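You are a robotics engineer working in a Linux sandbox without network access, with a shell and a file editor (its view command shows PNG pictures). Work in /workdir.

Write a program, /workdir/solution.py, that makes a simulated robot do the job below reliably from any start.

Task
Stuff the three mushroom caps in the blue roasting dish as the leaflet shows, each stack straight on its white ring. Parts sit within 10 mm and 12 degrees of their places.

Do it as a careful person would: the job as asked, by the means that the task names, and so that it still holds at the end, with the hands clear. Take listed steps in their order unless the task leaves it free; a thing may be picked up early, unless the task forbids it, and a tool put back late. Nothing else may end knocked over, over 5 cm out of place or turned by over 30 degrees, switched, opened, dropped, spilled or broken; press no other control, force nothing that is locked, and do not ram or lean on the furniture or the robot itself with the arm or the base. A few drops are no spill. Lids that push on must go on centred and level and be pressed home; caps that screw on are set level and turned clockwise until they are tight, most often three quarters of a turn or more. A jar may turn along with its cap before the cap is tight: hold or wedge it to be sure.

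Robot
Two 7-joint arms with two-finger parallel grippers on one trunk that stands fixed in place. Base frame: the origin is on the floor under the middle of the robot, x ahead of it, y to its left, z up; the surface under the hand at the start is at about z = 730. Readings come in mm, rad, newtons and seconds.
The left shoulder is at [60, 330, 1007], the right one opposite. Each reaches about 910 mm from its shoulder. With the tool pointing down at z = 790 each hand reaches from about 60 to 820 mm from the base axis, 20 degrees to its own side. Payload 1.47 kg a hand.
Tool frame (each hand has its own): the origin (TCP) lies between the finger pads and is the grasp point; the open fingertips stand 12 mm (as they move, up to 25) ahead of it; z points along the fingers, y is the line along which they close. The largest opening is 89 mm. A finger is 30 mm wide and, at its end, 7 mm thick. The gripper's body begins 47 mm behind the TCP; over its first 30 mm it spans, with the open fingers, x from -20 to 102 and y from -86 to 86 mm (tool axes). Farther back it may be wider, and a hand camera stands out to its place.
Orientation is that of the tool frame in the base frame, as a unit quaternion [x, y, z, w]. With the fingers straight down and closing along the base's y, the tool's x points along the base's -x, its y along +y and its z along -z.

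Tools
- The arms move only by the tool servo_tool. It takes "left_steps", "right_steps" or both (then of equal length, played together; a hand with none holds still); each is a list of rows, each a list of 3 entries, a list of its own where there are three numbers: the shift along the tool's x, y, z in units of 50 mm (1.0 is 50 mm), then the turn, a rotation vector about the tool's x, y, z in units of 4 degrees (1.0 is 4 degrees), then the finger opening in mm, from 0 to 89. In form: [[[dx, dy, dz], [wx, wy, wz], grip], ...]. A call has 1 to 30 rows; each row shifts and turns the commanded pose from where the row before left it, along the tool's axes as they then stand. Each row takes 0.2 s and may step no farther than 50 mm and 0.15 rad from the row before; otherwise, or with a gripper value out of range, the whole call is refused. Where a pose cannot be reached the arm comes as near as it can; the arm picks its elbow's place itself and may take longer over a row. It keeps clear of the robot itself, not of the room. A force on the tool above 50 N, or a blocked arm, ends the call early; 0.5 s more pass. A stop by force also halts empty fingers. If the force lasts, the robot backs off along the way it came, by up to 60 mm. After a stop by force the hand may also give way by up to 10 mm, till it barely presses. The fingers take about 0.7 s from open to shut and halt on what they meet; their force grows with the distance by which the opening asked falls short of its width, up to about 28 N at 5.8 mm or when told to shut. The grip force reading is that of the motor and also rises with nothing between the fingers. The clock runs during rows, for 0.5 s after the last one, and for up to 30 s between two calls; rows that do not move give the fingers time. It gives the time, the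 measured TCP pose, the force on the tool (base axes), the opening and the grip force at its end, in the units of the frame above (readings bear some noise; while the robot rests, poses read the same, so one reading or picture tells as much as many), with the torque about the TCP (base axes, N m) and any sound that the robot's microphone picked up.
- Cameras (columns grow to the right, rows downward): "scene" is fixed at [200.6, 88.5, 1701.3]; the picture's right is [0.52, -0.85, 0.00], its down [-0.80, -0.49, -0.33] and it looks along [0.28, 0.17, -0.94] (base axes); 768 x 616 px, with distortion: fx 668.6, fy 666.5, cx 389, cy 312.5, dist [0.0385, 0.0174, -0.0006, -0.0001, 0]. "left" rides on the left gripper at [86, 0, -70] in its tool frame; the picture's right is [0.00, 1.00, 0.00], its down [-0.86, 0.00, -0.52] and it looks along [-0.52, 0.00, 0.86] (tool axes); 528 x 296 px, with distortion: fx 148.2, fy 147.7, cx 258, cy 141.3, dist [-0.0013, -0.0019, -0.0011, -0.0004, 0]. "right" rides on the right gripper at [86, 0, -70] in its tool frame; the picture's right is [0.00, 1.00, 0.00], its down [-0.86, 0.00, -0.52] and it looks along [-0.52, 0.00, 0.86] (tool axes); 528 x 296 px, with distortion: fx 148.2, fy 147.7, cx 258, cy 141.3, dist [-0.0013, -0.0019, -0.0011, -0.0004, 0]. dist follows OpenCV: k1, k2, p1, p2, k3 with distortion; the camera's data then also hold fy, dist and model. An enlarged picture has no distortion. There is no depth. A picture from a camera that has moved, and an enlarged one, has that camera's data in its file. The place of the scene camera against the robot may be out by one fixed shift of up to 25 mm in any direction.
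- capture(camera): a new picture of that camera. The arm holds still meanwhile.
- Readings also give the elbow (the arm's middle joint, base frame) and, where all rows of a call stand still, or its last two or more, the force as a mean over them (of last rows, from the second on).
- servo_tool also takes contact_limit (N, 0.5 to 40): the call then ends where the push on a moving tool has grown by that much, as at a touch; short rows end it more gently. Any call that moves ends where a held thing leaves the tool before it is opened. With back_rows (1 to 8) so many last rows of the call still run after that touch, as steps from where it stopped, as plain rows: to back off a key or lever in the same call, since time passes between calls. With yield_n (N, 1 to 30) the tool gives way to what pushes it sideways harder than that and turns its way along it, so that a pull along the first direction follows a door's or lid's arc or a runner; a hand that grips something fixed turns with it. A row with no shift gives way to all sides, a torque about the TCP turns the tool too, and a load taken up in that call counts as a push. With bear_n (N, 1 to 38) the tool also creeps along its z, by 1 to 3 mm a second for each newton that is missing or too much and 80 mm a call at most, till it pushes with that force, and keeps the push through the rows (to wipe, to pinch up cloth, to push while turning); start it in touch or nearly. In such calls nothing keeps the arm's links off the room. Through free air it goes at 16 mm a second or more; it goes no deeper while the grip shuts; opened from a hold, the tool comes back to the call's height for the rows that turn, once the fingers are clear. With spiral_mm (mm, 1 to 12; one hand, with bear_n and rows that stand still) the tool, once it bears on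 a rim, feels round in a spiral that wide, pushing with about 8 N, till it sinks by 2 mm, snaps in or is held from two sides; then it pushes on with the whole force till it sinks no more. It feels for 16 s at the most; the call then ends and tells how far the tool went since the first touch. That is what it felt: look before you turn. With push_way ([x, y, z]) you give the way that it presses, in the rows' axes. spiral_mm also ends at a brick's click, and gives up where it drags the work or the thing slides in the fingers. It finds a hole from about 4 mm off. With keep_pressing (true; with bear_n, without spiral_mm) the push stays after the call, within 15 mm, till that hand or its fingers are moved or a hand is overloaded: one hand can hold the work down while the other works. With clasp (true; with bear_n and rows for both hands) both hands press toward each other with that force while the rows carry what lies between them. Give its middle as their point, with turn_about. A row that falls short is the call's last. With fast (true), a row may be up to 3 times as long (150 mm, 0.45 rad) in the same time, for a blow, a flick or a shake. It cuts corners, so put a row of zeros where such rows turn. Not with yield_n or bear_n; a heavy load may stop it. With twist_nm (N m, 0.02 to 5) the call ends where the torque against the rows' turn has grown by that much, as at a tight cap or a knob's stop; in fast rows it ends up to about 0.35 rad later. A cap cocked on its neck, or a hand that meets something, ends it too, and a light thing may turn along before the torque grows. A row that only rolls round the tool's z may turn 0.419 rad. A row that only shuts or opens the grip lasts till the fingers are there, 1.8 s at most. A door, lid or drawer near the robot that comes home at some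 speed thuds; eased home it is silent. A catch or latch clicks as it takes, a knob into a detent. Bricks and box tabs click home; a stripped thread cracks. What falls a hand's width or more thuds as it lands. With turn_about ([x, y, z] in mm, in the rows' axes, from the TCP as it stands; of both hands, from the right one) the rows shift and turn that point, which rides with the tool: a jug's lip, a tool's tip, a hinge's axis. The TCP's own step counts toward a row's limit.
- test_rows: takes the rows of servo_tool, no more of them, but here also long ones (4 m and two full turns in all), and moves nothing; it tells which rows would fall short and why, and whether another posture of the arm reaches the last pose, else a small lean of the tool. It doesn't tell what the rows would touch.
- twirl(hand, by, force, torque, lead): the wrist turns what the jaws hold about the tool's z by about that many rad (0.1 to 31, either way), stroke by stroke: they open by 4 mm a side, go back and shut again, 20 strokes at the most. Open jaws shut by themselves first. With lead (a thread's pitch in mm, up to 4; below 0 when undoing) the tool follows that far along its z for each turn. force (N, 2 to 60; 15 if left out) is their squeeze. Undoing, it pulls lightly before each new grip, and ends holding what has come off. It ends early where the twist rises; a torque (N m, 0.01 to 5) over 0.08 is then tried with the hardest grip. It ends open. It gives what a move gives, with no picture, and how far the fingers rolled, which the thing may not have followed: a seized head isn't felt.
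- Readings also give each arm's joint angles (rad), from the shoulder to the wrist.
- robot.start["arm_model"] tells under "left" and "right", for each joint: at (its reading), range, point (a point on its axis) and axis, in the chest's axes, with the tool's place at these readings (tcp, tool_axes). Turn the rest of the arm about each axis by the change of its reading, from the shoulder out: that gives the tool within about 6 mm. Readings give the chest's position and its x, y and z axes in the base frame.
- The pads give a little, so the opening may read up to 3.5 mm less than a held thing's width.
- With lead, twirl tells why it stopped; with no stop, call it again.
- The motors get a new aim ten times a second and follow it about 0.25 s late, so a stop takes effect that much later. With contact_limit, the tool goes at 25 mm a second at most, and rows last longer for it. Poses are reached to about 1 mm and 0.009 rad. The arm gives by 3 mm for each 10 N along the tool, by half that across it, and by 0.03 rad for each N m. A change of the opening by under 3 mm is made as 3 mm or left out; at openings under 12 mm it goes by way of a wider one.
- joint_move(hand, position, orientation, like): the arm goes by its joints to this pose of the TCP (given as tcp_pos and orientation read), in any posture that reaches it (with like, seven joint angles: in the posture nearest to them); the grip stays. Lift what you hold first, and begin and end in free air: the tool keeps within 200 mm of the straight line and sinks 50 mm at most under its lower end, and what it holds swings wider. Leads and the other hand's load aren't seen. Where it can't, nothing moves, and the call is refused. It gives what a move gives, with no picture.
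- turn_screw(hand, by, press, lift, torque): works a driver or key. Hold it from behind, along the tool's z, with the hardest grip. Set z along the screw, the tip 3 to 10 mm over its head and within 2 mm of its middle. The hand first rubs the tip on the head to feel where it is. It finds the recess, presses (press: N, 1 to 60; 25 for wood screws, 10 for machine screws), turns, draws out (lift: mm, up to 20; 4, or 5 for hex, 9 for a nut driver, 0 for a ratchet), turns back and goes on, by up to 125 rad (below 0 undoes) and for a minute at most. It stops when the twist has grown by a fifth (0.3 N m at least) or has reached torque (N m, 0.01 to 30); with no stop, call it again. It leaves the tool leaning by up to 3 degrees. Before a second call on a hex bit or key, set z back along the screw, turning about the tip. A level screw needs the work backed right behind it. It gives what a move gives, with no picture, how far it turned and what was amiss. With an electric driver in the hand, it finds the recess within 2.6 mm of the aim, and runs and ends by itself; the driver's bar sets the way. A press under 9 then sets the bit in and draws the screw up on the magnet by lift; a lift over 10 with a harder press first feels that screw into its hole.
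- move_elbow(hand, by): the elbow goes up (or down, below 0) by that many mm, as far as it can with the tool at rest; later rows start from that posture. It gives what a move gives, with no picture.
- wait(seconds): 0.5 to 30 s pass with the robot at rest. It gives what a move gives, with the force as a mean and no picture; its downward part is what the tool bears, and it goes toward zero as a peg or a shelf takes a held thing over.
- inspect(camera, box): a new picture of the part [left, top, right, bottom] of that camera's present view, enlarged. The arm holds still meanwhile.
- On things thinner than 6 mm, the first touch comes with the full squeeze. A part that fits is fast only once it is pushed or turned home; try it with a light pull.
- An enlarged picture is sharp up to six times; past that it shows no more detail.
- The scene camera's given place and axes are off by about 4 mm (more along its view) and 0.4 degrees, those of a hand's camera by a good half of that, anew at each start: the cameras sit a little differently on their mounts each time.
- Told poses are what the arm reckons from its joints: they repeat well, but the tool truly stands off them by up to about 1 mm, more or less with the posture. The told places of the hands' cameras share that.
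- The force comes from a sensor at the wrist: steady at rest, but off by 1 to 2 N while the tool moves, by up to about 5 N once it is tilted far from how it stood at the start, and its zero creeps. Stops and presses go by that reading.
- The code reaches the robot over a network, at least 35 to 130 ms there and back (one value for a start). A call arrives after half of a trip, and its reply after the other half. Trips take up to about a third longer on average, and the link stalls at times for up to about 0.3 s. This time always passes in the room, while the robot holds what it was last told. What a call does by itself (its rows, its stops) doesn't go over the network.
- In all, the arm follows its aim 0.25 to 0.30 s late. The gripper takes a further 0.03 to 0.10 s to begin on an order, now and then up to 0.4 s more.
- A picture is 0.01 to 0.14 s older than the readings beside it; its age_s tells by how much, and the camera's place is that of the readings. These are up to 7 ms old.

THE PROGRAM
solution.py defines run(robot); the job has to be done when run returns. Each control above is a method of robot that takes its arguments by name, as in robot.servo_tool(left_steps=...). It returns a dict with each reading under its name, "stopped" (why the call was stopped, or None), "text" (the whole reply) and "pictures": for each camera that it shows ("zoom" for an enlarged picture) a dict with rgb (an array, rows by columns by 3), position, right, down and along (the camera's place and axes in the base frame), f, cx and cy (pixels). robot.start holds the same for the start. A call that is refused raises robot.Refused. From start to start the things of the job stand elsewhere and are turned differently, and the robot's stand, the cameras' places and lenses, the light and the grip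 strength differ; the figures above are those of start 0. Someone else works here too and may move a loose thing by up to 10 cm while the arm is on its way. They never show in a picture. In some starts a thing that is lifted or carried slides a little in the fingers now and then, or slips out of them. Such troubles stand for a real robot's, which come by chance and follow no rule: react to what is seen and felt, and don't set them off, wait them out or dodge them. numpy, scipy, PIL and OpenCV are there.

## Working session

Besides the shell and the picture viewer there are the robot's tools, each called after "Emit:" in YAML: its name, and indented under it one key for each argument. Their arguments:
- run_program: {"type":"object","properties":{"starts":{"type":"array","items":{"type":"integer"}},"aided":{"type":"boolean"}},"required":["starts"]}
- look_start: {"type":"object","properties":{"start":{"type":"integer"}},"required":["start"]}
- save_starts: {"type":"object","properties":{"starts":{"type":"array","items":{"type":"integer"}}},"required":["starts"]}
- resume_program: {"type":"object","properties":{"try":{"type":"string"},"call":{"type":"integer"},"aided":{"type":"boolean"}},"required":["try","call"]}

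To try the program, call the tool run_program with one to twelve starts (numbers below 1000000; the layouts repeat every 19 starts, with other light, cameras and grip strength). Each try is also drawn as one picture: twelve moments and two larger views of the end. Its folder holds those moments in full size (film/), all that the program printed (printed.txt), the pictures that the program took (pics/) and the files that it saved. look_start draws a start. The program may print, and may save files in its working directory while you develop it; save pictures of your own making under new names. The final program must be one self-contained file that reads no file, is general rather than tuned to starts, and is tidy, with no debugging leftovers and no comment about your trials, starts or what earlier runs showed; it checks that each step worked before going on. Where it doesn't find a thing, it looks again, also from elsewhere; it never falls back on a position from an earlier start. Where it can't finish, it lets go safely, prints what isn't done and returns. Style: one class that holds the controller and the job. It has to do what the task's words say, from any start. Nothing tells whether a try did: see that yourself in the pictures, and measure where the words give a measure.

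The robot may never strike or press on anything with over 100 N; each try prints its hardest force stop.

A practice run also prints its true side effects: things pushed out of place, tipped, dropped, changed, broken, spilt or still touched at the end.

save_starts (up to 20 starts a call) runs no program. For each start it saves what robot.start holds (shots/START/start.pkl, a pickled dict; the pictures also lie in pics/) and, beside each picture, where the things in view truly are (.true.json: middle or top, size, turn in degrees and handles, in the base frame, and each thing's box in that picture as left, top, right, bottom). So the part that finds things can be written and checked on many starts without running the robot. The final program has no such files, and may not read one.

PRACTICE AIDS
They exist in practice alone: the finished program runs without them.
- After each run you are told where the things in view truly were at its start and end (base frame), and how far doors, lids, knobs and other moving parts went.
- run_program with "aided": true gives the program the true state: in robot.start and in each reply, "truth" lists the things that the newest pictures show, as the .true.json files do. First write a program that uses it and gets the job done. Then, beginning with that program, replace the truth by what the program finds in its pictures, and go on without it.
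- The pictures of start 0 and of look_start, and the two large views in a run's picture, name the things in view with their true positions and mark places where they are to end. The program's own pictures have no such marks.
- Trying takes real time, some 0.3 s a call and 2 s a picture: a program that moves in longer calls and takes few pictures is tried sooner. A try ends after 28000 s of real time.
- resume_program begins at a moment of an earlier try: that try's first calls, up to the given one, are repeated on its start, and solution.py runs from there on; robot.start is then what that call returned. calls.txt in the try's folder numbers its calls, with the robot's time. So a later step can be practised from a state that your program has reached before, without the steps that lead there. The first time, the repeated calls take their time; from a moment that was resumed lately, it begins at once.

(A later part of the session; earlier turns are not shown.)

Create /workdir/dev/main.py:
```python
"""Stuffs three mushroom caps: a cap, a patty, a tomato slice and a cheese round on each white ring.

Lengths are in mm, in the base frame. A pose is a pair of the TCP's position and the tool's axes.
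"""
from itertools import permutations, product
from types import SimpleNamespace as Record

import cv2
import numpy as np
from scipy.spatial.transform import Rotation

TABLE = 730.0
UP = np.array([0.0, 0.0, 1.0])
DOWN = np.diag([-1.0, 1.0, -1.0])
SIDES = {"left": 1.0, "right": -1.0}
SHOULDER = np.array([60.0, 330.0, 1007.0])
PARKING = np.array([250.0, 570.0, 1020.0])
WIDE_OPEN = 89
HOVER = 42.0
HOPELESS = 100.0
YAWS = np.radians(np.arange(0, 360, 10))
DISH = Record(length=335.0, width=125.0, floor=TABLE + 5, rim=TABLE + 22, spacing=105.0)
MAP = Record(origin=np.array([50.0, -850.0]), cell=2.0, shape=(550, 850))
LAYERS = ("cap", "patty", "tomato", "cheese")

# rounding and circles give the edges that a picture shows, weights and own how they are scored,
# and sure the least score of a true match. base is the part's foot over the dish's floor in a stack.
# The fingertips end bite below the part's middle. openings: to come down, to hold, to let go.
PARTS = {
    "ring": Record(radius=38.0, height=4.0, rounding=0.0, circles=[(38.0, 2.0), (29.0, -2.0)],
                   weights=(1.0, 0.0, 1.0), own=0.0, sure=0.42, base=0.0),
    "cap": Record(radius=48.0, height=31.0, rounding=0.0, circles=[(38.8, 9.5)],
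                  weights=(1.0, 1.0, 1.0), own=0.3, sure=0.48, base=0.0, bite=-3.5, openings=(34, 9, 26)),
    "patty": Record(radius=28.0, height=19.0, rounding=5.0, circles=[],
                    weights=(0.7, 1.0, 0.7), own=0.3, sure=0.42, base=14.0, bite=4.0, openings=(70, 56, 61)),
    "tomato": Record(radius=25.0, height=13.2, rounding=1.0, circles=[],
                     weights=(0.3, 1.0, 0.5), own=0.5, sure=0.6, base=32.4, bite=4.0, openings=(64, 48, 58)),
    "cheese": Record(radius=19.9, height=16.0, rounding=2.0, circles=[(19.9, 7.0)],
                     weights=(0.7, 0.5, 1.5), own=0.3, sure=0.5, base=45.0, bite=5.0, openings=(53, 37, 48)),
}


def unit(vectors):
    return vectors / np.maximum(np.linalg.norm(vectors, axis=-1, keepdims=True), 1e-9)


def apart(first, second):
    """Distance as seen from above."""
    return np.linalg.norm((first - second)[..., :2], axis=-1)


def angle(first, second):
    return np.degrees(np.arccos(np.clip(first @ second, -1, 1)))


def soft(value, width):
    return 0.5 + 0.5 * np.tanh(value / width)


def turn(vector):
    return Rotation.from_rotvec(vector).as_matrix()


def swing(source, target):
    """Rotation vector of the shortest turn from one direction to another."""
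    return unit(np.cross(source, target)) * np.radians(angle(source, target))


def tip_reach(opening):
    """How far the fingertips stand ahead of the TCP."""
    return np.sqrt(54.0 ** 2 - (opening / 2 - 9) ** 2) - 28.7


def circle(centre, normal, radius, count=24):
    steps = np.arange(count) * 2 * np.pi / count
    return centre + radius * np.c_[np.cos(steps), np.sin(steps), np.zeros(count)] @ turn(swing(UP, normal)).T


def rims(part):
    """Points round the foot and the top of a part."""
    shape = PARTS[part.kind]
    return np.concatenate([circle(part.centre + end * shape.height / 2 * part.normal, part.normal, shape.radius)
                           for end in (-1, 1)])


class MushroomStuffer:
    def __init__(self, robot):
        self.robot = robot
        self.readings = dict(robot.start)
        self.opening = dict.fromkeys(SIDES, WIDE_OPEN)
        self.mounts = {hand: self.told_mount(hand) for hand in SIDES}
        self.mount_errors = {hand: np.zeros(3) for hand in SIDES}
        self.hand = None
        self.held = None
        self.dish = None
        self.seats = [Record(centre=None, stack=[]) for _ in range(3)]
        self.loose = []
        self.mistaken = []
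        self.tall = np.zeros(MAP.shape, np.float32)
        self.surveys = 0

    # ------------------------------------------------------------------ moving

    def call(self, control, **arguments):
        reply = getattr(self.robot, control)(**arguments)
        self.readings.update(reply)
        return reply

    def pose(self, hand):
        return (np.array(self.readings[f"{hand}_tcp_pos"], float),
                Rotation.from_quat(self.readings[f"{hand}_orientation"]).as_matrix())

    @staticmethod
    def heading(hand, axes):
        """The tool's yaw, unwrapped to the range that the wrist turns through, and its lean."""
        lean = swing(-UP, axes[:, 2])
        upright = turn(-lean) @ axes @ DOWN
        lowest = np.radians(-55)
        mirrored = SIDES[hand] * np.arctan2(upright[1, 0], upright[0, 0])
        return SIDES[hand] * ((mirrored - lowest) % (2 * np.pi) + lowest), lean

    def path(self, hand, corners, step, bend=0.13):
        """Poses from the hand's own through the corners, with a short halt at each."""
        poses, (position, axes) = [], self.pose(hand)
        for goal, goal_axes in corners:
            (yaw, lean), (goal_yaw, goal_lean) = self.heading(hand, axes), self.heading(hand, goal_axes)
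            count = max(np.linalg.norm(goal - position) / step,
                        (abs(goal_yaw - yaw) + np.linalg.norm(goal_lean - lean)) / bend)
            if count > 0.02:
                poses += poses[-1:]
                for share in np.linspace(0, 1, int(np.ceil(count)) + 1)[1:]:
                    poses.append((position + share * (goal - position),
                                  turn(lean + share * (goal_lean - lean))
                                  @ turn(UP * (yaw + share * (goal_yaw - yaw))) @ DOWN))
                position, axes = goal, goal_axes
        return poses

    def rows(self, hand, poses):
        rows, (position, axes) = [], self.pose(hand)
        for goal, goal_axes in poses:
            twist = Rotation.from_matrix(axes.T @ goal_axes).as_rotvec(degrees=True)
            rows.append([((goal - position) @ axes / 50).tolist(), (twist / 4).tolist(), self.opening[hand]])
            position, axes = goal, goal_axes
        return rows

    def move(self, hand, corners, step=40.0, **options):
        """Goes through the corners and tells whether the hand got to the last."""
        rows = self.rows(hand, self.path(hand, corners, step))
        for first in range(0, len(rows), 30):
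            if self.call("servo_tool", **{f"{hand}_steps": rows[first:first + 30]}, **options)["stopped"]:
                return False
        position, axes = self.pose(hand)
        goal, goal_axes = corners[-1]
        return np.linalg.norm(position - goal) < 10 and np.abs(axes - goal_axes).max() < 0.06

    def reachable(self, hand, corners):
        rows = self.rows(hand, self.path(hand, corners, step=400.0, bend=1.0))
        return not rows or "would fall short" not in self.robot.test_rows(**{f"{hand}_steps": rows})["text"]

    def set_jaws(self, hand, opening):
        self.opening[hand] = opening
        self.call("servo_tool", **{f"{hand}_steps": [[[0, 0, 0], [0, 0, 0], opening]]})

    def travel(self, hand, goal, then=()):
        """Goes to the goal by the lowest way that clears everything, if the poses after it are in reach too."""
        start, maps = self.pose(hand), self.height_maps()
        points = self.hand_points(self.opening[hand])
        if self.held:
            points = np.r_[points, rims(self.held)]
        ways = []
        for height in np.arange(min(start[0][2], goal[0][2]), max(start[0][2], goal[0][2], TABLE + 240) + 1, 10.0):
            corners = [(np.r_[p[:2], max(p[2], height)], axes) for p, axes in (start, goal)] + [goal]
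            positions, axes = (np.array(a) for a in zip(goal, *self.path(hand, corners, step=20.0)))
            crowding = self.crowding(maps, points, positions, axes)
            ways.append((crowding.max() + crowding.sum() / 4 + height / 150, corners))
        for _, corners in sorted(ways, key=lambda way: way[0])[:3]:
            if self.reachable(hand, corners + list(then)):
                return self.move(hand, corners, step=22.0 if self.held else 45.0)
        return False

    def park(self, hand):
        position, axes = self.pose(hand)
        goal = PARKING * [1, SIDES[hand], 1], turn(UP * SIDES[hand] * np.pi / 2) @ DOWN
        if np.linalg.norm(position - goal[0]) > 15:
            drawn_in = np.r_[min(position[0], 420.0), position[1], max(position[2], TABLE + 240)]
            if not self.travel(hand, (drawn_in, turn(UP * self.heading(hand, axes)[0]) @ DOWN)):
                self.move(hand, [(position + 60 * UP, axes), (drawn_in, axes)])
            self.opening[hand] = WIDE_OPEN
            self.move(hand, [goal], step=48.0)

    def use(self, hand):
        """One hand works at a time; the other waits at the side."""
        if self.hand not in (None, hand):
            self.park(self.hand)
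        self.hand = hand

    # ---------------------------------------------------------------- pictures

    def told_mount(self, hand):
        """The hand camera with its place and axes in the tool frame."""
        position, axes = self.pose(hand)
        mount = self.make_view(self.robot.start["pictures"][hand])
        mount.position, mount.axes = (mount.position - position) @ axes, mount.axes @ axes
        return mount

    @staticmethod
    def project(view, points):
        local = (np.asarray(points) - view.position) @ view.axes.T
        depth = np.maximum(local[..., 2], 1.0)
        x, y = local[..., 0] / depth, local[..., 1] / depth
        spread = np.minimum(x * x + y * y, 5.0)
        gain = 1 + view.dist[0] * spread + view.dist[1] * spread ** 2
        return np.stack([view.cx + view.fx * x * gain, view.cy + view.fy * y * gain], -1)

    def sample(self, view, image, points):
        return cv2.remap(image, self.project(view, points).astype(np.float32), None, cv2.INTER_LINEAR)

    @staticmethod
    def make_view(picture):
        """A picture with its camera, its tones (light, rose, warm) and a mask of what isn't covered."""
        red, green, blue = np.log(picture["rgb"].astype(np.float32) + 10).transpose(2, 0, 1)
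        return Record(position=np.array(picture["position"], float), rgb=picture["rgb"],
                      axes=np.array([picture[key] for key in ("right", "down", "along")], float),
                      fx=picture["f"], fy=picture.get("fy", picture["f"]), cx=picture["cx"], cy=picture["cy"],
                      dist=picture.get("dist", (0.0, 0.0)), clear=np.ones(red.shape, np.float32),
                      tone=np.dstack([(red + green + blue) / 3, red + blue - 2 * green, red - blue]))

    def cover(self, view, points):
        """Masks what lies behind these points of the tool frame."""
        pixels = self.project(view, view.pose[0] + np.array(points) @ view.pose[1].T)
        cv2.fillConvexPoly(view.clear, cv2.convexHull(pixels.astype(np.int32)), 0)

    def hand_view(self, hand, picture, pose, opening):
        view = self.make_view(picture)
        view.pose, view.opening = pose, opening
        view.position = view.position + pose[1] @ self.mount_errors[hand]
        gap, tip = opening / 2, tip_reach(opening)
        self.cover(view, list(product((-20, 32), (-62, 62), (-46, -56))))
        pad = [(gap - 1, tip + 1), (gap + 9, tip + 1), (gap - 1, tip - 50), (gap + 19, tip - 32)]
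        link = [(gap - 3, tip - 50), (gap + 22, tip - 34), (85, -50), (20, -50)]
        for side, profile in product((-1, 1), (pad, link)):
            self.cover(view, [(x, side * y, z) for x in (-17, 17) for y, z in profile])
        return view

    def snap(self, hand, point=None, radius=0.0):
        """A view from the hand: the whole picture, or enlarged round a point."""
        if point is None:
            picture = self.call("capture", camera=hand)["pictures"][hand]
        else:
            mount, (position, axes) = self.mounts[hand], self.pose(hand)
            local = (point - position) @ axes
            size = np.array(mount.rgb.shape[1::-1])
            depth = max((local - mount.position) @ mount.axes[2], 50.0)
            middle = np.clip(self.project(mount, local), 10, size - 10)
            half = mount.fx * radius / depth * size / size[1]
            box = np.r_[np.maximum(middle - half, 0), np.minimum(middle + half, size)]
            picture = self.call("inspect", camera=hand, box=box.astype(int).tolist())["pictures"]["zoom"]
        return self.hand_view(hand, picture, self.pose(hand), self.readings[f"{hand}_grip_width"])

    def mount_error(self, view):
        """How far the camera sits off the view's place (tool axes), from the edges of the open fingers."""
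        gap, tip = view.opening / 2 + 0.75, tip_reach(view.opening)
        edges = [((15, gap + 2.5, tip), (15, gap + 6, tip), (0.5, 0, 0.5)),
                 ((10, gap, tip - 0.8), (-11, gap, tip - 0.8), (0, -1, 0)),
                 ((15, gap + 7, tip - 3), (15, gap + 7, tip - 15), (0, 1, 0)),
                 ((-15, gap, tip - 5), (-15, gap, tip - 20), (0, -1, 0))]
        points = np.concatenate([np.linspace(first, last, 8) for first, last, _ in edges])
        outward = np.repeat([out for _, _, out in edges], 8, axis=0)
        position, axes = view.pose
        points, outward = (np.r_[one, one * [1, -1, 1]] @ axes.T for one in (points, outward))
        cube = np.array(list(product(np.linspace(-1, 1, 13), repeat=3)))
        error = np.zeros(3)
        for span, width in ((9.0, 1.5), (3.0, 0.6), (1.0, 0.4)):
            light = cv2.GaussianBlur(view.rgb.mean(2).astype(np.float32), (0, 0), max(0.7, width * view.fx / 160))
            guesses = error + span * cube
            seen = position + points - (guesses @ axes.T)[:, None]
            inner, outer, beyond = (self.sample(view, light, seen + k * outward) for k in (-width, width, 3.0))
            error = guesses[((outer - inner) / (beyond + 30)).clip(-1, 1).mean(1).argmax()]
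        return error

    def stereo(self, first, second):
        """Points in space from two views taken side by side."""
        if (second.position - first.position) @ first.axes[0] < 0:
            first, second = second, first
        baseline = np.linalg.norm(second.position - first.position)
        right = unit(second.position - first.position)
        down = unit(np.cross(first.axes[2], right))
        rows, columns = np.mgrid[-140:110, -330:270]
        rays = (columns[..., None] * right + rows[..., None] * down) / first.fx + np.cross(right, down)
        images, clear = [], []
        for view in (first, second):
            far = view.position + 1000 * rays
            images.append(self.sample(view, view.rgb, far))
            clear.append(self.sample(view, cv2.erode(view.clear, np.ones((5, 5)), borderValue=0), far) > 0.99)
        matcher = cv2.StereoSGBM_create(0, 64, 5, P1=400, P2=2400, disp12MaxDiff=1, uniquenessRatio=12,
                                        speckleWindowSize=40, speckleRange=1)
        shift = matcher.compute(*images) / 16.0
        grey = cv2.GaussianBlur(images[0].mean(2), (0, 0), 1.0)
        texture = cv2.blur(np.abs(cv2.Sobel(grey, -1, 1, 0)) / 8, (5, 5))
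        partner = np.take_along_axis(clear[1], (columns + 330 - shift).astype(int).clip(0, 599), 1)
        good = (shift > 5) & (texture > 1.5) & clear[0] & partner
        points = first.position + rays[good] * (first.fx * baseline / shift[good])[:, None]
        return points[np.linalg.norm(points - first.position, axis=1) > 170]

    # ---------------------------------------------------------- finding things

    @staticmethod
    def likeness(kind, tone):
        """How well a tone matches the colour of a kind of thing, from 0 to 1."""
        light, rose, warm = tone[..., 0], tone[..., 1], tone[..., 2]
        if kind in ("patty", "tomato"):
            return soft(rose - 0.27, 0.1) * soft(warm - 0.2, 0.1)
        if kind == "dish":
            return soft(-0.3 - warm, 0.1) * soft(0.35 - rose, 0.1)
        neutral = soft((0.28 if kind == "cap" else 0.17) - warm, 0.08) * soft(warm + 0.28, 0.08)
        return neutral * soft(0.13 - rose, 0.06) * soft(light - 4.45, 0.25)

    @staticmethod
    def make_grid(lowest, highest, step):
        x, y = np.meshgrid(*[np.arange(a, b, step) for a, b in zip(lowest, highest)], indexing="ij")
        return np.dstack([x, y, np.full_like(x, DISH.rim)])

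    def top_view(self, view, grid):
        """The view's tones on a level grid, where it sees the grid, and how well."""
        sight = view.position - grid
        clear = (self.sample(view, view.clear, grid) > 0.99).astype(np.float32)
        return self.sample(view, view.tone, grid), clear, (300 * sight[..., 2] / (sight ** 2).sum(-1)) ** 2

    def find_dish(self, views, lowest, highest, step):
        """The blue rectangle of the dish's size: its centre, its long axis and the way to its front."""
        grid = self.make_grid(lowest, highest, step)
        total = weight = 1e-6
        for view in views:
            tone, clear, worth = self.top_view(view, grid)
            total, weight = total + self.likeness("dish", tone) * clear * worth, weight + clear * worth
        blue = (total / np.maximum(weight, 1e-3)).astype(np.float32)
        half = int(200 / step)
        x, y = step * np.mgrid[-half:half + 1, -half:half + 1]
        best = Record(score=0.3, centre=None)
        for yaw in np.radians(np.arange(0, 180, 2)):
            beyond = np.maximum(abs(x * np.cos(yaw) + y * np.sin(yaw)) - DISH.length / 2,
                                abs(y * np.cos(yaw) - x * np.sin(yaw)) - DISH.width / 2)
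            bands = [(beyond > low) & (beyond <= high) for low, high in ((-100, 0), (-14, 0), (0, 14))]
            kernel = sum(gain * band / band.sum() for gain, band in zip((0.2, 0.8, -1.0), bands))
            score = cv2.filter2D(blue, -1, kernel, borderType=cv2.BORDER_CONSTANT)
            if score.max() > best.score:
                best = Record(score=score.max(), centre=grid[np.unravel_index(score.argmax(), score.shape)],
                              along=np.array([np.cos(yaw), np.sin(yaw), 0.0]),
                              front=np.array([-np.sin(yaw), np.cos(yaw), 0.0]))
        return None if best.centre is None else best

    def disc_scores(self, tone, clear, step):
        """For each grid point, how much it looks like the middle of a red, a white or a hollow round."""
        x, y = step * np.mgrid[-24:25, -24:25]
        radii = np.hypot(x, y)

        def mean(image, inner, outer, sector=True):
            kernel = ((radii >= inner) & (radii <= outer) & sector).astype(np.float32)
            kernel /= kernel.sum()
            seen, total = (cv2.filter2D(a, -1, kernel, borderType=cv2.BORDER_CONSTANT) for a in (clear, image * clear))
            return np.where(seen > 0.6, total / np.maximum(seen, 0.6), np.nan)

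        red, white, pale = (self.likeness(kind, tone) for kind in ("patty", "cheese", "cap"))
        around = [mean(white, 26, 34, sector) for sector in (x > abs(y), -x > abs(y), y > abs(x), -y > abs(x))]
        lip = mean(tone[..., 0], 24, 33) - mean(tone[..., 0], 40, 46)
        return np.array([
            np.minimum(mean(red, 0, 20) + 0.25, mean(red, 18, 26) + 0.1).clip(0, 1) - mean(red, 33, 41),
            np.minimum(mean(white, 0, 10), mean(white, 10, 18)) - (np.mean(around, 0) + np.max(around, 0)) / 2,
            np.minimum(mean(pale, 0, 18), mean(pale, 18, 35)) * np.tanh(2 * lip) - mean(pale, 41, 46) / 2,
            mean((tone[..., 1] + tone[..., 2]) / 2, 0, 22)])

    def spot_parts(self, views):
        """Rough places of all that looks like a part, the likeliest first."""
        step = 2.0
        grid = self.make_grid(self.dish.centre[:2] - [460, 480], self.dish.centre[:2] + [280, 480], step)
        total = weight = 0.0
        for view in views:
            tone, clear, worth = self.top_view(view, grid)
            scores = self.disc_scores(tone, clear, step)
            total, weight = total + np.nan_to_num(scores) * worth, weight + np.isfinite(scores) * worth
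        *scores, redness = (total / np.maximum(weight, 0.1)).astype(np.float32)
        found = []
        for colour, score in zip(("red", "cheese", "cap"), scores):
            for i, j in np.argwhere((score == cv2.dilate(score, np.ones((31, 31)))) & (score > 0.2)):
                kind = colour if colour != "red" else "tomato" if redness[i, j] > 0.66 else "patty"
                remote = max(0.0, apart(grid[i, j], self.dish.centre) - 420) / 300
                found.append(Record(kind=kind, centre=grid[i, j] - UP * PARTS[kind].height / 3, normal=UP,
                                    score=score[i, j] - remote, redness=redness[i, j], shunned=[], misses=0))
        return sorted(found, key=lambda part: -part.score)

    @staticmethod
    def outline(kind, view, centres, normals, count=40):
        """Points on the edges of a round part as the view sees them, and the way outward."""
        shape = PARTS[kind]
        centre, normal = centres[:, None], normals[:, None]
        steps = np.arange(count)[:, None] * 2 * np.pi / count

        def around(axis):
            first = unit(np.cross(axis, view.axes[1] + 0.3 * view.axes[2]))
            return np.cos(steps) * first + np.sin(steps) * np.cross(axis, first)

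        points, outward = [], []
        if shape.rounding:
            sight = centre - view.position
            lean = np.minimum(shape.radius / np.linalg.norm(sight, axis=-1, keepdims=True), 1.0)
            out = around(unit(sight)) * np.sqrt(1 - lean ** 2) - unit(sight) * lean
            rise = (out * normal).sum(-1, keepdims=True)
            points.append(centre + (shape.radius - shape.rounding) * unit(out - rise * normal)
                          + (shape.height / 2 - shape.rounding) * np.sign(rise) * normal + shape.rounding * out)
            outward.append(out)
        for radius, height in shape.circles:
            outward.append(around(normal))
            points.append(centre + radius * outward[-1] + height * normal)
        return np.concatenate(points, 1), np.concatenate(outward, 1)

    def edge_image(self, kind, view, centre, gap):
        depth = max((centre - view.position) @ view.axes[2], 50.0)
        layers = np.dstack([view.tone, self.likeness(kind, view.tone)]).astype(np.float32)
        return cv2.GaussianBlur(layers, (0, 0), max(0.7 * gap * view.fx / depth, 0.7))

    def edge_scores(self, kind, view, image, centres, normals, gap):
        """How sharply the view changes across each outline point, and whether that point is in sight."""
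        points, outward = self.outline(kind, view, centres, normals)
        inner, outer = points - gap * outward, points + gap * outward
        change = self.sample(view, image, inner) - self.sample(view, image, outer)
        strength = np.linalg.norm(change[..., :3] * PARTS[kind].weights, axis=-1)
        clear = np.minimum(self.sample(view, view.clear, inner), self.sample(view, view.clear, outer))
        return strength / (strength + 0.25) + PARTS[kind].own * change[..., 3], clear

    def fit(self, kind, views, centre, normal=UP, spread=(6, 6, 6, 0.25, 0.25), prior=None):
        """The pose near a guess whose outline best matches the views, by narrowing random search."""
        random = np.random.default_rng(0)
        states = np.r_[centre, normal[:2] / normal[2]] + random.normal(size=(1500, 5)) * spread
        for gap, rounds in ((3.0, 3), (1.5, 3), (0.7, 4)):
            images = [self.edge_image(kind, view, centre, gap) for view in views]
            for _ in range(rounds):
                centres, normals = states[:, :3], unit(np.c_[states[:, 3:], np.ones(len(states))])
                scored = [self.edge_scores(kind, *pair, centres, normals, gap) for pair in zip(views, images)]
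                score, clear = (np.concatenate(values, 1) for values in zip(*scored))
                merit = (score * clear + 0.3 * (1 - clear)).mean(1) - (prior(centres, normals) if prior else 0)
                order = np.argsort(-merit)
                elite, best = states[order[:30]], order[0]
                scatter = 0.6 * np.cov(elite.T) + np.diag(np.minimum(spread, [gap / 6] * 3 + [gap / 100] * 2) ** 2)
                noise = random.multivariate_normal(np.zeros(5), scatter, 300)
                states = np.r_[elite[:8], elite[random.integers(0, 15, 300)] + noise]
        quality = (score[best] * clear[best]).sum() / max(clear[best].sum(), 0.4 * clear[best].size)
        return Record(kind=kind, centre=centres[best], normal=normals[best], quality=quality,
                      sure=quality > PARTS[kind].sure)

    def face_tones(self, part, views):
        """The tones that the views show on a part's upper face."""
        shape = PARTS[part.kind]
        face = np.array([circle(part.centre + shape.height / 2 * part.normal, part.normal, share * shape.radius)
                         for share in (0.3, 0.45, 0.6, 0.75)])
        return np.concatenate([self.sample(view, view.tone, face)[self.sample(view, view.clear, face) > 0.99]
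                               for view in views])

    # ---------------------------------------------------------------- planning

    @staticmethod
    def cells(points):
        return np.clip(np.round((points[..., :2] - MAP.origin) / MAP.cell), 0, np.array(MAP.shape) - 1).astype(int)

    def map_tall_things(self, points):
        """Notes the height of what stands well over the food; the parked arms are left out."""
        points = points[(points[:, 2] > TABLE + 75) & (points[:, 0] > PARKING[0] + 150)]
        voxels, counts = np.unique(points // 12, axis=0, return_counts=True)
        solid = 12 * voxels[counts >= 6] + 6
        self.tall[:] = 0
        np.maximum.at(self.tall, tuple(self.cells(solid).T), solid[:, 2] + 6)
        self.tall_margins = [cv2.dilate(self.tall, cv2.getStructuringElement(cv2.MORPH_ELLIPSE, (size, size)))
                             for size in (17, 31, 51)]

    def height_maps(self, leave_out=()):
        """Heights of all known things with ever wider margins, each map with the cost of dipping into it."""
        parts = [part for part in self.loose + [part for seat in self.seats for part in seat.stack]
                 if not any(part is other for other in leave_out)]
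        shapes = [(rims(part), -1) for part in parts]
        if self.dish:
            corners = [self.dish.centre + (a * DISH.length * self.dish.along + b * DISH.width * self.dish.front) / 2
                       for a, b in product((-1, 1), repeat=2)]
            shapes.append((np.array(corners), 1))
        shapes.sort(key=lambda shape: shape[0][:, 2].max())
        maps = []
        for margin in (1.0, 5.0, 12.0):
            heights = np.full(MAP.shape, TABLE + 0.5, np.float32)
            for points, filled in shapes:
                hull, top = cv2.convexHull(self.cells(points)[:, ::-1].astype(np.int32)), points[:, 2].max() + margin - 1
                if filled < 0:
                    cv2.fillConvexPoly(heights, hull, top)
                cv2.polylines(heights, [hull], True, top, int(2 * margin / MAP.cell))
            maps.append(heights)
        if not self.tall.any():
            return list(zip(maps, (HOPELESS, 4.0, 1.0)))
        near, close, wide = self.tall_margins
        return [(maps[0], HOPELESS), (near + 5, 30.0), (np.maximum(maps[1], close + 15), 4.0),
                (np.maximum(maps[2], wide + 25), 1.0)]

    @staticmethod
    def hand_points(opening):
        """Points on the fingers, the gripper's body, the camera and the wrist, in the tool frame."""
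        gap, tip = opening / 2, tip_reach(opening)
        profile = [(gap, tip), (gap + 7, tip), (gap + 11, tip - 18), (gap + 20, tip - 32), (gap + 40, -47)]
        points = [(x, side * y, z) for x in (-15, -5, 5, 15) for side in (-1, 1) for y, z in profile]
        points += product((-20, 6, 32), np.linspace(-86, 86, 9), (-47,))
        points += product((55, 80, 102), (-20, 0, 20), (-55, -90))
        return np.concatenate([points] + [circle(UP * z, UP, 50, 12) for z in (-100, -160, -220)])

    def crowding(self, maps, points, positions, axes):
        """For each pose, the cost of how near these points of the tool come to things."""
        points = positions[:, None] + points @ axes.transpose(0, 2, 1)
        i, j = np.moveaxis(self.cells(points), -1, 0)
        return sum(cost * (points[..., 2] < heights[i, j]).any(1) for heights, cost in maps)

    def strain(self, hand, positions, axes):
        """For each pose, the cost of how near it takes the arm to its limits."""
        side, pointing = SIDES[hand], axes[:, :, 2]
        flange = positions - 247 * pointing - SHOULDER * [1, side, 1]
        along = (flange * pointing).sum(1)
        stretch = np.hypot(along, np.linalg.norm(np.cross(flange, pointing), axis=1) - 76)
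        yaws = np.array([self.heading(hand, one)[0] for one in axes])
        twist = abs(np.degrees(side * (yaws - np.arctan2(flange[:, 1], flange[:, 0]))) - 165)
        cost = np.maximum(stretch - 600, 0) / 15 + np.maximum(250 - stretch, 0) / 30 + np.maximum(twist - 110, 0) / 20
        return cost + HOPELESS * ((stretch > 640) | (twist > 150) | (side * yaws < -0.7) | (side * yaws > 5.1))

    def effort(self, hand, axes):
        """A small cost for each orientation by how far the hand has to turn, and for a change of hands."""
        now = self.heading(hand, self.pose(hand)[1])[0]
        return np.array([abs(self.heading(hand, one)[0] - now) for one in axes]) / 6 + 0.7 * (hand != self.hand)

    def look_plans(self, point):
        """Ways to see a point from three sides, as (cost, hand, poses), the best first."""
        maps, points, plans = self.height_maps(), self.hand_points(WIDE_OPEN), []
        upright = turn(YAWS[::2, None] * UP) @ DOWN
        for hand, (back, pitch, extra) in product(SIDES, ((66, 0, 0.0), (30, 0, 1.0), (0, 0, 2.0), (-25, 25, 4.0))):
            axes = upright @ turn([0, np.radians(pitch), 0])
            spots = [point + upright @ [back, aside, -158] - axes @ self.mounts[hand].position for aside in (-90, 90, 0)]
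            costs = np.max([self.strain(hand, p, axes) + self.crowding(maps, points, p, axes) for p in spots], 0)
            for k, cost in enumerate(costs + extra + self.effort(hand, axes)):
                plans.append((cost, hand, [(p[k], axes[k]) for p in spots]))
        return sorted((plan for plan in plans if plan[0] < HOPELESS), key=lambda plan: plan[0])

    @staticmethod
    def holds(kind):
        """Ways to hold a part, each as the part in the tool frame: a cap by its rim, the rest across."""
        shape = PARTS[kind]
        tip = tip_reach(shape.openings[1])
        if kind == "cap":
            return [Record(kind=kind, centre=np.array([0, aside, tip - shape.bite]), normal=-UP, cost=0.0)
                    for aside in (-43.5, 43.5)]
        holds = []
        for pitch in np.radians([0, 10, -10, 20, -20, 30, 40]):
            aside = -np.clip(25 * pitch, -7, 7)
            past = (shape.bite - (15 - abs(aside)) * abs(np.sin(pitch))) / np.cos(pitch)
            holds.append(Record(kind=kind, centre=np.array([aside, 0, tip - past]), cost=8 * abs(pitch),
                                normal=np.array([np.sin(pitch), 0, -np.cos(pitch)])))
        return holds

    @staticmethod
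    def hold_poses(hold, centre, normal, yaws=YAWS):
        """The tool's poses, one for each yaw, that put the held part at this centre with this normal."""
        axes = turn(swing(UP, normal)) @ turn(yaws[:, None] * UP) @ DOWN @ turn(swing(hold.normal, -UP))
        return centre - axes @ hold.centre, axes

    def pick_plans(self, part):
        """For each hand and hold, the best way to take a part."""
        maps, points, plans = self.height_maps([part]), self.hand_points(PARTS[part.kind].openings[0]), []
        for hand, hold in product(SIDES, self.holds(part.kind)):
            positions, axes = self.hold_poses(hold, part.centre, part.normal)
            costs = np.max([self.strain(hand, p, axes) + self.crowding(maps, points, p, axes)
                            for p in (positions, positions + HOVER * part.normal)], 0)
            costs += hold.cost + self.effort(hand, axes)
            if angle(part.normal, UP) > 7:
                costs += 40 * abs(axes[:, 2, 1])
            for line in part.shunned:
                costs += 12 * (axes[:, :, 1] @ line) ** 4
            k = costs.argmin()
            plans.append(Record(cost=costs[k], hand=hand, hold=hold, pose=(positions[k], axes[k])))
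        return plans

    def place_plan(self, hand, hold, seat, maps, yaws=YAWS):
        """The best way to set a held part on a seat's stack, and the pose before the dish to start it from."""
        shape = PARTS[hold.kind]
        points = self.hand_points(shape.openings[2])
        centre = np.r_[seat.centre[:2], DISH.floor + shape.base + shape.height / 2 + 1]
        positions, axes = self.hold_poses(hold, centre, UP, yaws)
        if hold.kind != "cap":
            fingertips = positions[0, 2] + (points @ axes[0, 2]).min()
            positions = positions + UP * max(0.0, DISH.floor + PARTS["cap"].height - 2 - fingertips)
        lift = UP * (HOVER + 5 if hold.kind == "cap" else 25.0)
        staging = positions + lift + 110 * self.dish.front
        camera = staging + axes @ self.mounts[hand].position
        costs = np.max([self.strain(hand, p, axes) + self.crowding(maps, points, p, axes)
                        for p in (positions, positions + lift, staging)], 0) + apart(camera, seat.centre) / 80
        k = costs.argmin()
        return Record(cost=costs[k], yaw=yaws[k], pose=(positions[k], axes[k]),
                      above=(positions[k] + lift, axes[k]), staging=(staging[k], axes[k]))

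    def transfer_plans(self, parts, seats):
        """For each part and seat, the ways to bring the one to the other, the best first."""
        picks = [self.pick_plans(part) for part in parts]
        table = {}
        for j, seat in enumerate(seats):
            maps = self.height_maps(seat.stack)
            places = [self.place_plan(pick.hand, pick.hold, seat, maps).cost for pick in picks[0]]
            for i, plans in enumerate(picks):
                table[i, j] = sorted(((pick.cost + cost, pick) for pick, cost in zip(plans, places)),
                                     key=lambda plan: plan[0])
        return table

    def choose(self, parts, seats):
        """The easiest move of the best way to share these parts among these seats."""
        table = self.transfer_plans(parts, seats)
        sharings = [list(enumerate(order)) for order in permutations(range(len(seats)), len(parts))]
        pairs = min(sharings, key=lambda sharing: sum(table[pair][0][0] for pair in sharing))
        i, j = min(pairs, key=lambda pair: table[pair][0][0] + 3 * parts[pair[0]].misses)
        return parts[i], seats[j]

    # ----------------------------------------------------------------- looking

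    def look(self, point, radius):
        """Close views of a point from up to three sides."""
        for _, hand, poses in self.look_plans(point)[:6]:
            self.use(hand)
            if self.opening[hand] != WIDE_OPEN:
                self.set_jaws(hand, WIDE_OPEN)
            poses[:2] = sorted(poses[:2], key=lambda pose: apart(pose[0], self.pose(hand)[0]))
            if self.travel(hand, poses[0], then=poses[1:]):
                views = [self.snap(hand, point, radius + 32)]
                return views + [self.snap(hand, point, radius + 32) for pose in (poses[2], poses[1])
                                if self.travel(hand, pose)]
        return []

    def locate(self, kind, guess, spread=(7, 7, 6, 0.25, 0.25)):
        """Looks for a thing of this kind near the guess and gives its pose, or None."""
        for _ in range(2):
            views = self.look(guess, PARTS[kind].radius)
            if len(views) < 2:
                return None
            found = self.fit(kind, views, guess, spread=spread)
            if not found.sure or apart(found.centre, guess) > 9:
                found = max(found, self.fit(kind, views, found.centre, spread=spread), key=lambda one: one.quality)
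            found.views = views
            if apart(found.centre, guess) < 18 or not found.sure:
                break
            guess = found.centre
        return found if found.sure else None

    def survey(self):
        """Finds the dish, the loose parts and the tall things. Each survey looks from other places."""
        for hand in SIDES:
            self.park(hand)
        scene = self.make_view(self.call("capture", camera="scene")["pictures"]["scene"])
        rough = self.find_dish([scene], (200, -600), (1050, 800), 5.0) or self.dish
        middle = rough.centre if rough else np.array([self.robot.start["left_tcp_pos"][0] + 180, 100.0, TABLE])
        middle = middle + np.array([(0, 0, 0), (40, -60, 0), (-30, 70, 0)][self.surveys % 3])
        self.surveys += 1
        views, clouds = [], []
        for hand, stations in (("right", ((-230, -260), (-80, -260))), ("left", ((-230, 180), (-230, -20), (-90, 20)))):
            self.use(hand)
            pictures = []
            for (ahead, aside), offset in product(stations, (20, -20)):
                goal = np.array([middle[0] + ahead, middle[1] + aside + SIDES[hand] * offset, TABLE + 260])
                self.move(hand, [(goal, DOWN)], step=48.0)
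                pictures.append((self.call("capture", camera=hand)["pictures"][hand], self.pose(hand),
                                 self.readings[f"{hand}_grip_width"]))
            errors = [self.mount_error(self.hand_view(hand, *picture)) for picture in pictures]
            self.mount_errors[hand] = self.mount_errors[hand] + np.median(errors, 0)
            seen = [self.hand_view(hand, *picture) for picture in pictures]
            clouds += [self.stereo(*pair) for pair in zip(seen[::2], seen[1::2])]
            views += seen
        self.map_tall_things(np.concatenate(clouds))
        dish = self.find_dish(views, middle[:2] - 400, middle[:2] + 400, 3.0)
        if dish is None:
            return False
        moved = self.dish is None or apart(dish.centre, self.dish.centre) > 8 or angle(dish.along, self.dish.along) > 5
        self.dish = dish
        if moved or not self.seats_known:
            self.seats_known = False
            for seat, index in zip(self.seats, (-1, 0, 1)):
                self.shift_seat(seat, dish.centre + index * DISH.spacing * dish.along)
        self.sort_parts(self.spot_parts(views))
        self.seats_known = self.seats_known or all(self.find_seat(seat) for seat in self.seats)
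        return self.seats_known

    @staticmethod
    def shift_seat(seat, centre):
        for part in seat.stack:
            part.centre = part.centre + (centre - seat.centre) * [1, 1, 0]
        seat.centre = centre

    def find_seat(self, seat):
        """Measures a seat by its ring, or by the cap that covers the ring."""
        kind = "cap" if seat.stack else "ring"
        guess = np.r_[seat.centre[:2], DISH.floor + PARTS[kind].height / 2]
        found = self.locate(kind, guess, spread=(7, 7, 1, 0, 0))
        if found:
            self.shift_seat(seat, found.centre)
        return found is not None

    def sort_parts(self, found):
        """Keeps the likeliest of the spotted things, as many of each kind as are still to be stacked."""
        self.loose = []
        for part in found:
            stacked = any(len(seat.stack) > (part.kind != "cap") and apart(part.centre, seat.centre) < 30
                          for seat in self.seats)
            ring = part.kind in ("cap", "cheese") and any(apart(part.centre, seat.centre) < 45 for seat in self.seats)
            known = any(apart(part.centre, other.centre) < 32 for other in self.loose)
            false = any(apart(part.centre, other.centre) < 15 and other.kind == part.kind for other in self.mistaken)
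            wanted = sum(len(seat.stack) <= LAYERS.index(part.kind) for seat in self.seats)
            if not (stacked or ring or known or false) and len(self.loose_parts(part.kind)) < wanted:
                self.loose.append(part)

    def loose_parts(self, kind):
        return [part for part in self.loose if part.kind == kind]

    def forget(self, part):
        self.loose = [other for other in self.loose if other is not part]

    def check_hold(self, hand):
        """Sees whether the part is still between the fingers, and notes how it sits there."""
        hold, (position, axes) = self.held, self.pose(hand)
        centre, normal = position + axes @ hold.centre, axes @ hold.normal
        view = self.snap(hand, centre, PARTS[hold.kind].radius + 25)

        def prior(centres, normals):
            shift, lean = (centres - centre) @ axes, (normals - normal) @ axes
            return ((shift / [70, 12, 70]) ** 2).sum(1) + ((lean / [2.0, 0.8, 2.0]) ** 2).sum(1)

        found = self.fit(hold.kind, [view], centre, normal, (3, 3, 3, 0.15, 0.15), prior)
        if not found.sure or np.linalg.norm(found.centre - centre) > 18:
            return False
        self.held = Record(kind=hold.kind, centre=(found.centre - position) @ axes,
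                           normal=found.normal @ axes if angle(found.normal, normal) > 7 else hold.normal)
        return True

    def dish_in_place(self, hand):
        """Sees, past the held part, whether the seats are where they were measured."""
        view = self.snap(hand)
        self.cover(view, rims(self.held))
        for seat in self.seats:
            kind = "cap" if seat.stack else "ring"
            centre = np.r_[seat.centre[:2], DISH.floor + PARTS[kind].height / 2]
            found = self.fit(kind, [view], centre, spread=(3, 3, 0, 0, 0))
            if found.quality > 0.8 * PARTS[kind].sure and apart(found.centre, centre) < 4:
                return True
        return False

    # ----------------------------------------------------------------- the job

    def settle_jaws(self, hand):
        """Waits till the fingers rest and gives their mean force."""
        widths, forces = [], []
        while len(widths) < 10 and (len(widths) < 4 or np.ptp(widths[-4:]) > 0.9 or np.ptp(forces[-4:]) > 3):
            self.call("wait", seconds=0.5)
            widths.append(self.readings[f"{hand}_grip_width"])
            forces.append(self.readings[f"{hand}_gripper_force"])
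        return np.mean(forces[-4:])

    def squeeze(self, hand, part):
        """Shuts the fingers no further than it takes to feel the part, as soft food dents."""
        _, grip, release = PARTS[part.kind].openings
        grip -= min(part.misses, 2)
        for opening in range(grip, grip - 3, -1):
            if opening < grip:
                self.set_jaws(hand, release)
            self.set_jaws(hand, opening)
            if self.settle_jaws(hand) > 0.35:
                return True
        return False

    def let_go(self, hand, kind, way=UP):
        self.held = None
        self.set_jaws(hand, PARTS[kind].openings[2])
        self.call("wait", seconds=0.5)
        position, axes = self.pose(hand)
        self.move(hand, [(position + 14 * way, axes)], step=3.5)
        self.move(hand, [(position + HOVER * way, axes)], step=15.0)

    def pick(self, part, seat):
        """Takes a located part in a way that also serves for the seat; gives the plan, or None."""
        shape = PARTS[part.kind]
        for cost, plan in self.transfer_plans([part], [seat])[0, 0][:4]:
            hand, (position, axes) = plan.hand, plan.pose
            if cost >= HOPELESS:
                return None
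            self.use(hand)
            if self.travel(hand, (position + HOVER * part.normal, axes), then=[plan.pose]):
                break
        else:
            return None
        self.set_jaws(hand, shape.openings[0])
        view = self.snap(hand, part.centre, shape.radius + 30)
        seen = self.fit(part.kind, [view], part.centre, part.normal, (3, 3, 0, 0, 0))
        if seen.quality < 0.8 * shape.sure or apart(seen.centre, part.centre) > 5:
            return None
        position = position + (seen.centre - part.centre) / 2
        hover = position + HOVER * part.normal, axes
        self.move(hand, [(position + (shape.height / 2 + shape.bite + 8) * part.normal, axes)], step=12.0)
        self.move(hand, [(position, axes)], step=2.0, contact_limit=2.5)
        short = (self.pose(hand)[0] - position) @ part.normal
        if self.readings["stopped"] and short < 3:
            self.move(hand, [(position + (short + 2) * part.normal, axes)])
        if short >= 3:
            part.shunned.append(axes[:, 1])
        if short >= 3 or not self.squeeze(hand, part):
            self.set_jaws(hand, shape.openings[0])
            self.move(hand, [hover], step=8.0)
            return None
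        plan.pose = self.pose(hand)
        self.held = plan.hold
        self.forget(part)
        for _ in range(3):
            lifted = self.move(hand, [hover], step=6.0)
            if lifted:
                break
        if lifted and self.check_hold(hand):
            return plan
        self.loose.append(part)
        self.put_back(hand, plan.pose, part)
        return None

    def carry(self, hand, goal):
        """Brings the held part to a pose, looking at it whenever the hand is stopped on the way."""
        for _ in range(6):
            if self.travel(hand, goal):
                return True
            if not self.check_hold(hand):
                break
        return False

    def put_back(self, hand, pose, part):
        position, axes = pose
        if self.carry(hand, (position + HOVER * part.normal, axes)):
            self.move(hand, [(position + 2 * part.normal, axes)], step=3.0, contact_limit=2.0)
        self.let_go(hand, part.kind, part.normal)

    def deliver(self, plan, part, seat):
        """Carries the held part along the front of the dish and sets it on the seat."""
        hand, maps = plan.hand, self.height_maps(seat.stack)
        place = self.place_plan(hand, self.held, seat, maps)
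        (position, axes), staging = self.pose(hand), place.staging
        behind = (staging[0] - position) @ self.dish.front
        corners = [(position + behind * self.dish.front, axes)] if behind > 40 and part.kind != "cap" else []
        if not (all(self.carry(hand, pose) for pose in corners + [staging]) and self.dish_in_place(hand)):
            if self.check_hold(hand):
                self.put_back(hand, plan.pose, part)
            return False
        if not self.check_hold(hand):
            return False
        place = self.place_plan(hand, self.held, seat, maps, np.array([place.yaw]))
        position, axes = place.pose
        for _ in range(4):
            if self.move(hand, [place.above], step=18.0):
                break
        self.move(hand, [(position + 8 * UP, axes)], step=6.0, contact_limit=3.0)
        for _ in range(3):
            self.move(hand, [(position - 3 * UP * (part.kind == "cap"), axes)], step=1.5, contact_limit=2.0)
            if "left the tool" not in (self.readings["stopped"] or ""):
                break
        self.let_go(hand, part.kind)
        return True

    def check_stack(self, seat, kind):
        """Looks for a part of this kind on top of a seat's stack; one that sits badly counts as loose."""
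        shape = PARTS[kind]
        centre = np.r_[seat.centre[:2], DISH.floor + shape.base + shape.height / 2]
        expected = Record(kind=kind, centre=centre, normal=UP)
        seat.stack.append(expected)
        found = self.locate(kind, centre, spread=(4, 4, 3, 0.12, 0.12))
        seat.stack.pop()
        if found is None or found.centre[2] < centre[2] - 8:
            return False
        if apart(found.centre, centre) > 7.5 or found.centre[2] > centre[2] + 6 or angle(found.normal, UP) > 12:
            found.shunned, found.misses = [], 0
            self.loose.append(found)
            return False
        seat.stack.append(found)
        if kind == "cap":
            seat.centre = found.centre
        return True

    def stack_one(self, part, seat):
        """Tries to bring one part to a seat and tells whether the known places still hold."""
        found = self.locate(part.kind, part.centre)
        if found is None:
            self.forget(part)
            return False
        part.centre, part.normal = found.centre, found.normal
        plan = self.pick(part, seat)
        if plan is None:
            part.misses += 1
            return part.misses < 4
        if not self.deliver(plan, part, seat):
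            self.held = None
            return False
        return self.check_stack(seat, part.kind)

    def stack_layer(self, level):
        kind, known = LAYERS[level], self.surveys > 0
        for _ in range(14):
            seats = [seat for seat in self.seats if len(seat.stack) == level]
            if not seats:
                return True
            if not (known and self.loose_parts(kind)):
                known = self.survey()
            if known and self.loose_parts(kind):
                known = self.stack_one(*self.choose(self.loose_parts(kind)[:len(seats)], seats))
        return all(len(seat.stack) > level for seat in self.seats)

    def run(self):
        try:
            for level in range(len(LAYERS)):
                if not self.stack_layer(level):
                    break
        finally:
            for hand in SIDES:
                self.park(hand)
        for number, seat in enumerate(self.seats, 1):
            if len(seat.stack) < len(LAYERS):
                print(f"Not done: stack {number} lacks its {', '.join(LAYERS[len(seat.stack):])}.")


def run(robot):
    MushroomStuffer(robot).run()
```

```text
New file created successfully at /workdir/dev/main.py
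```

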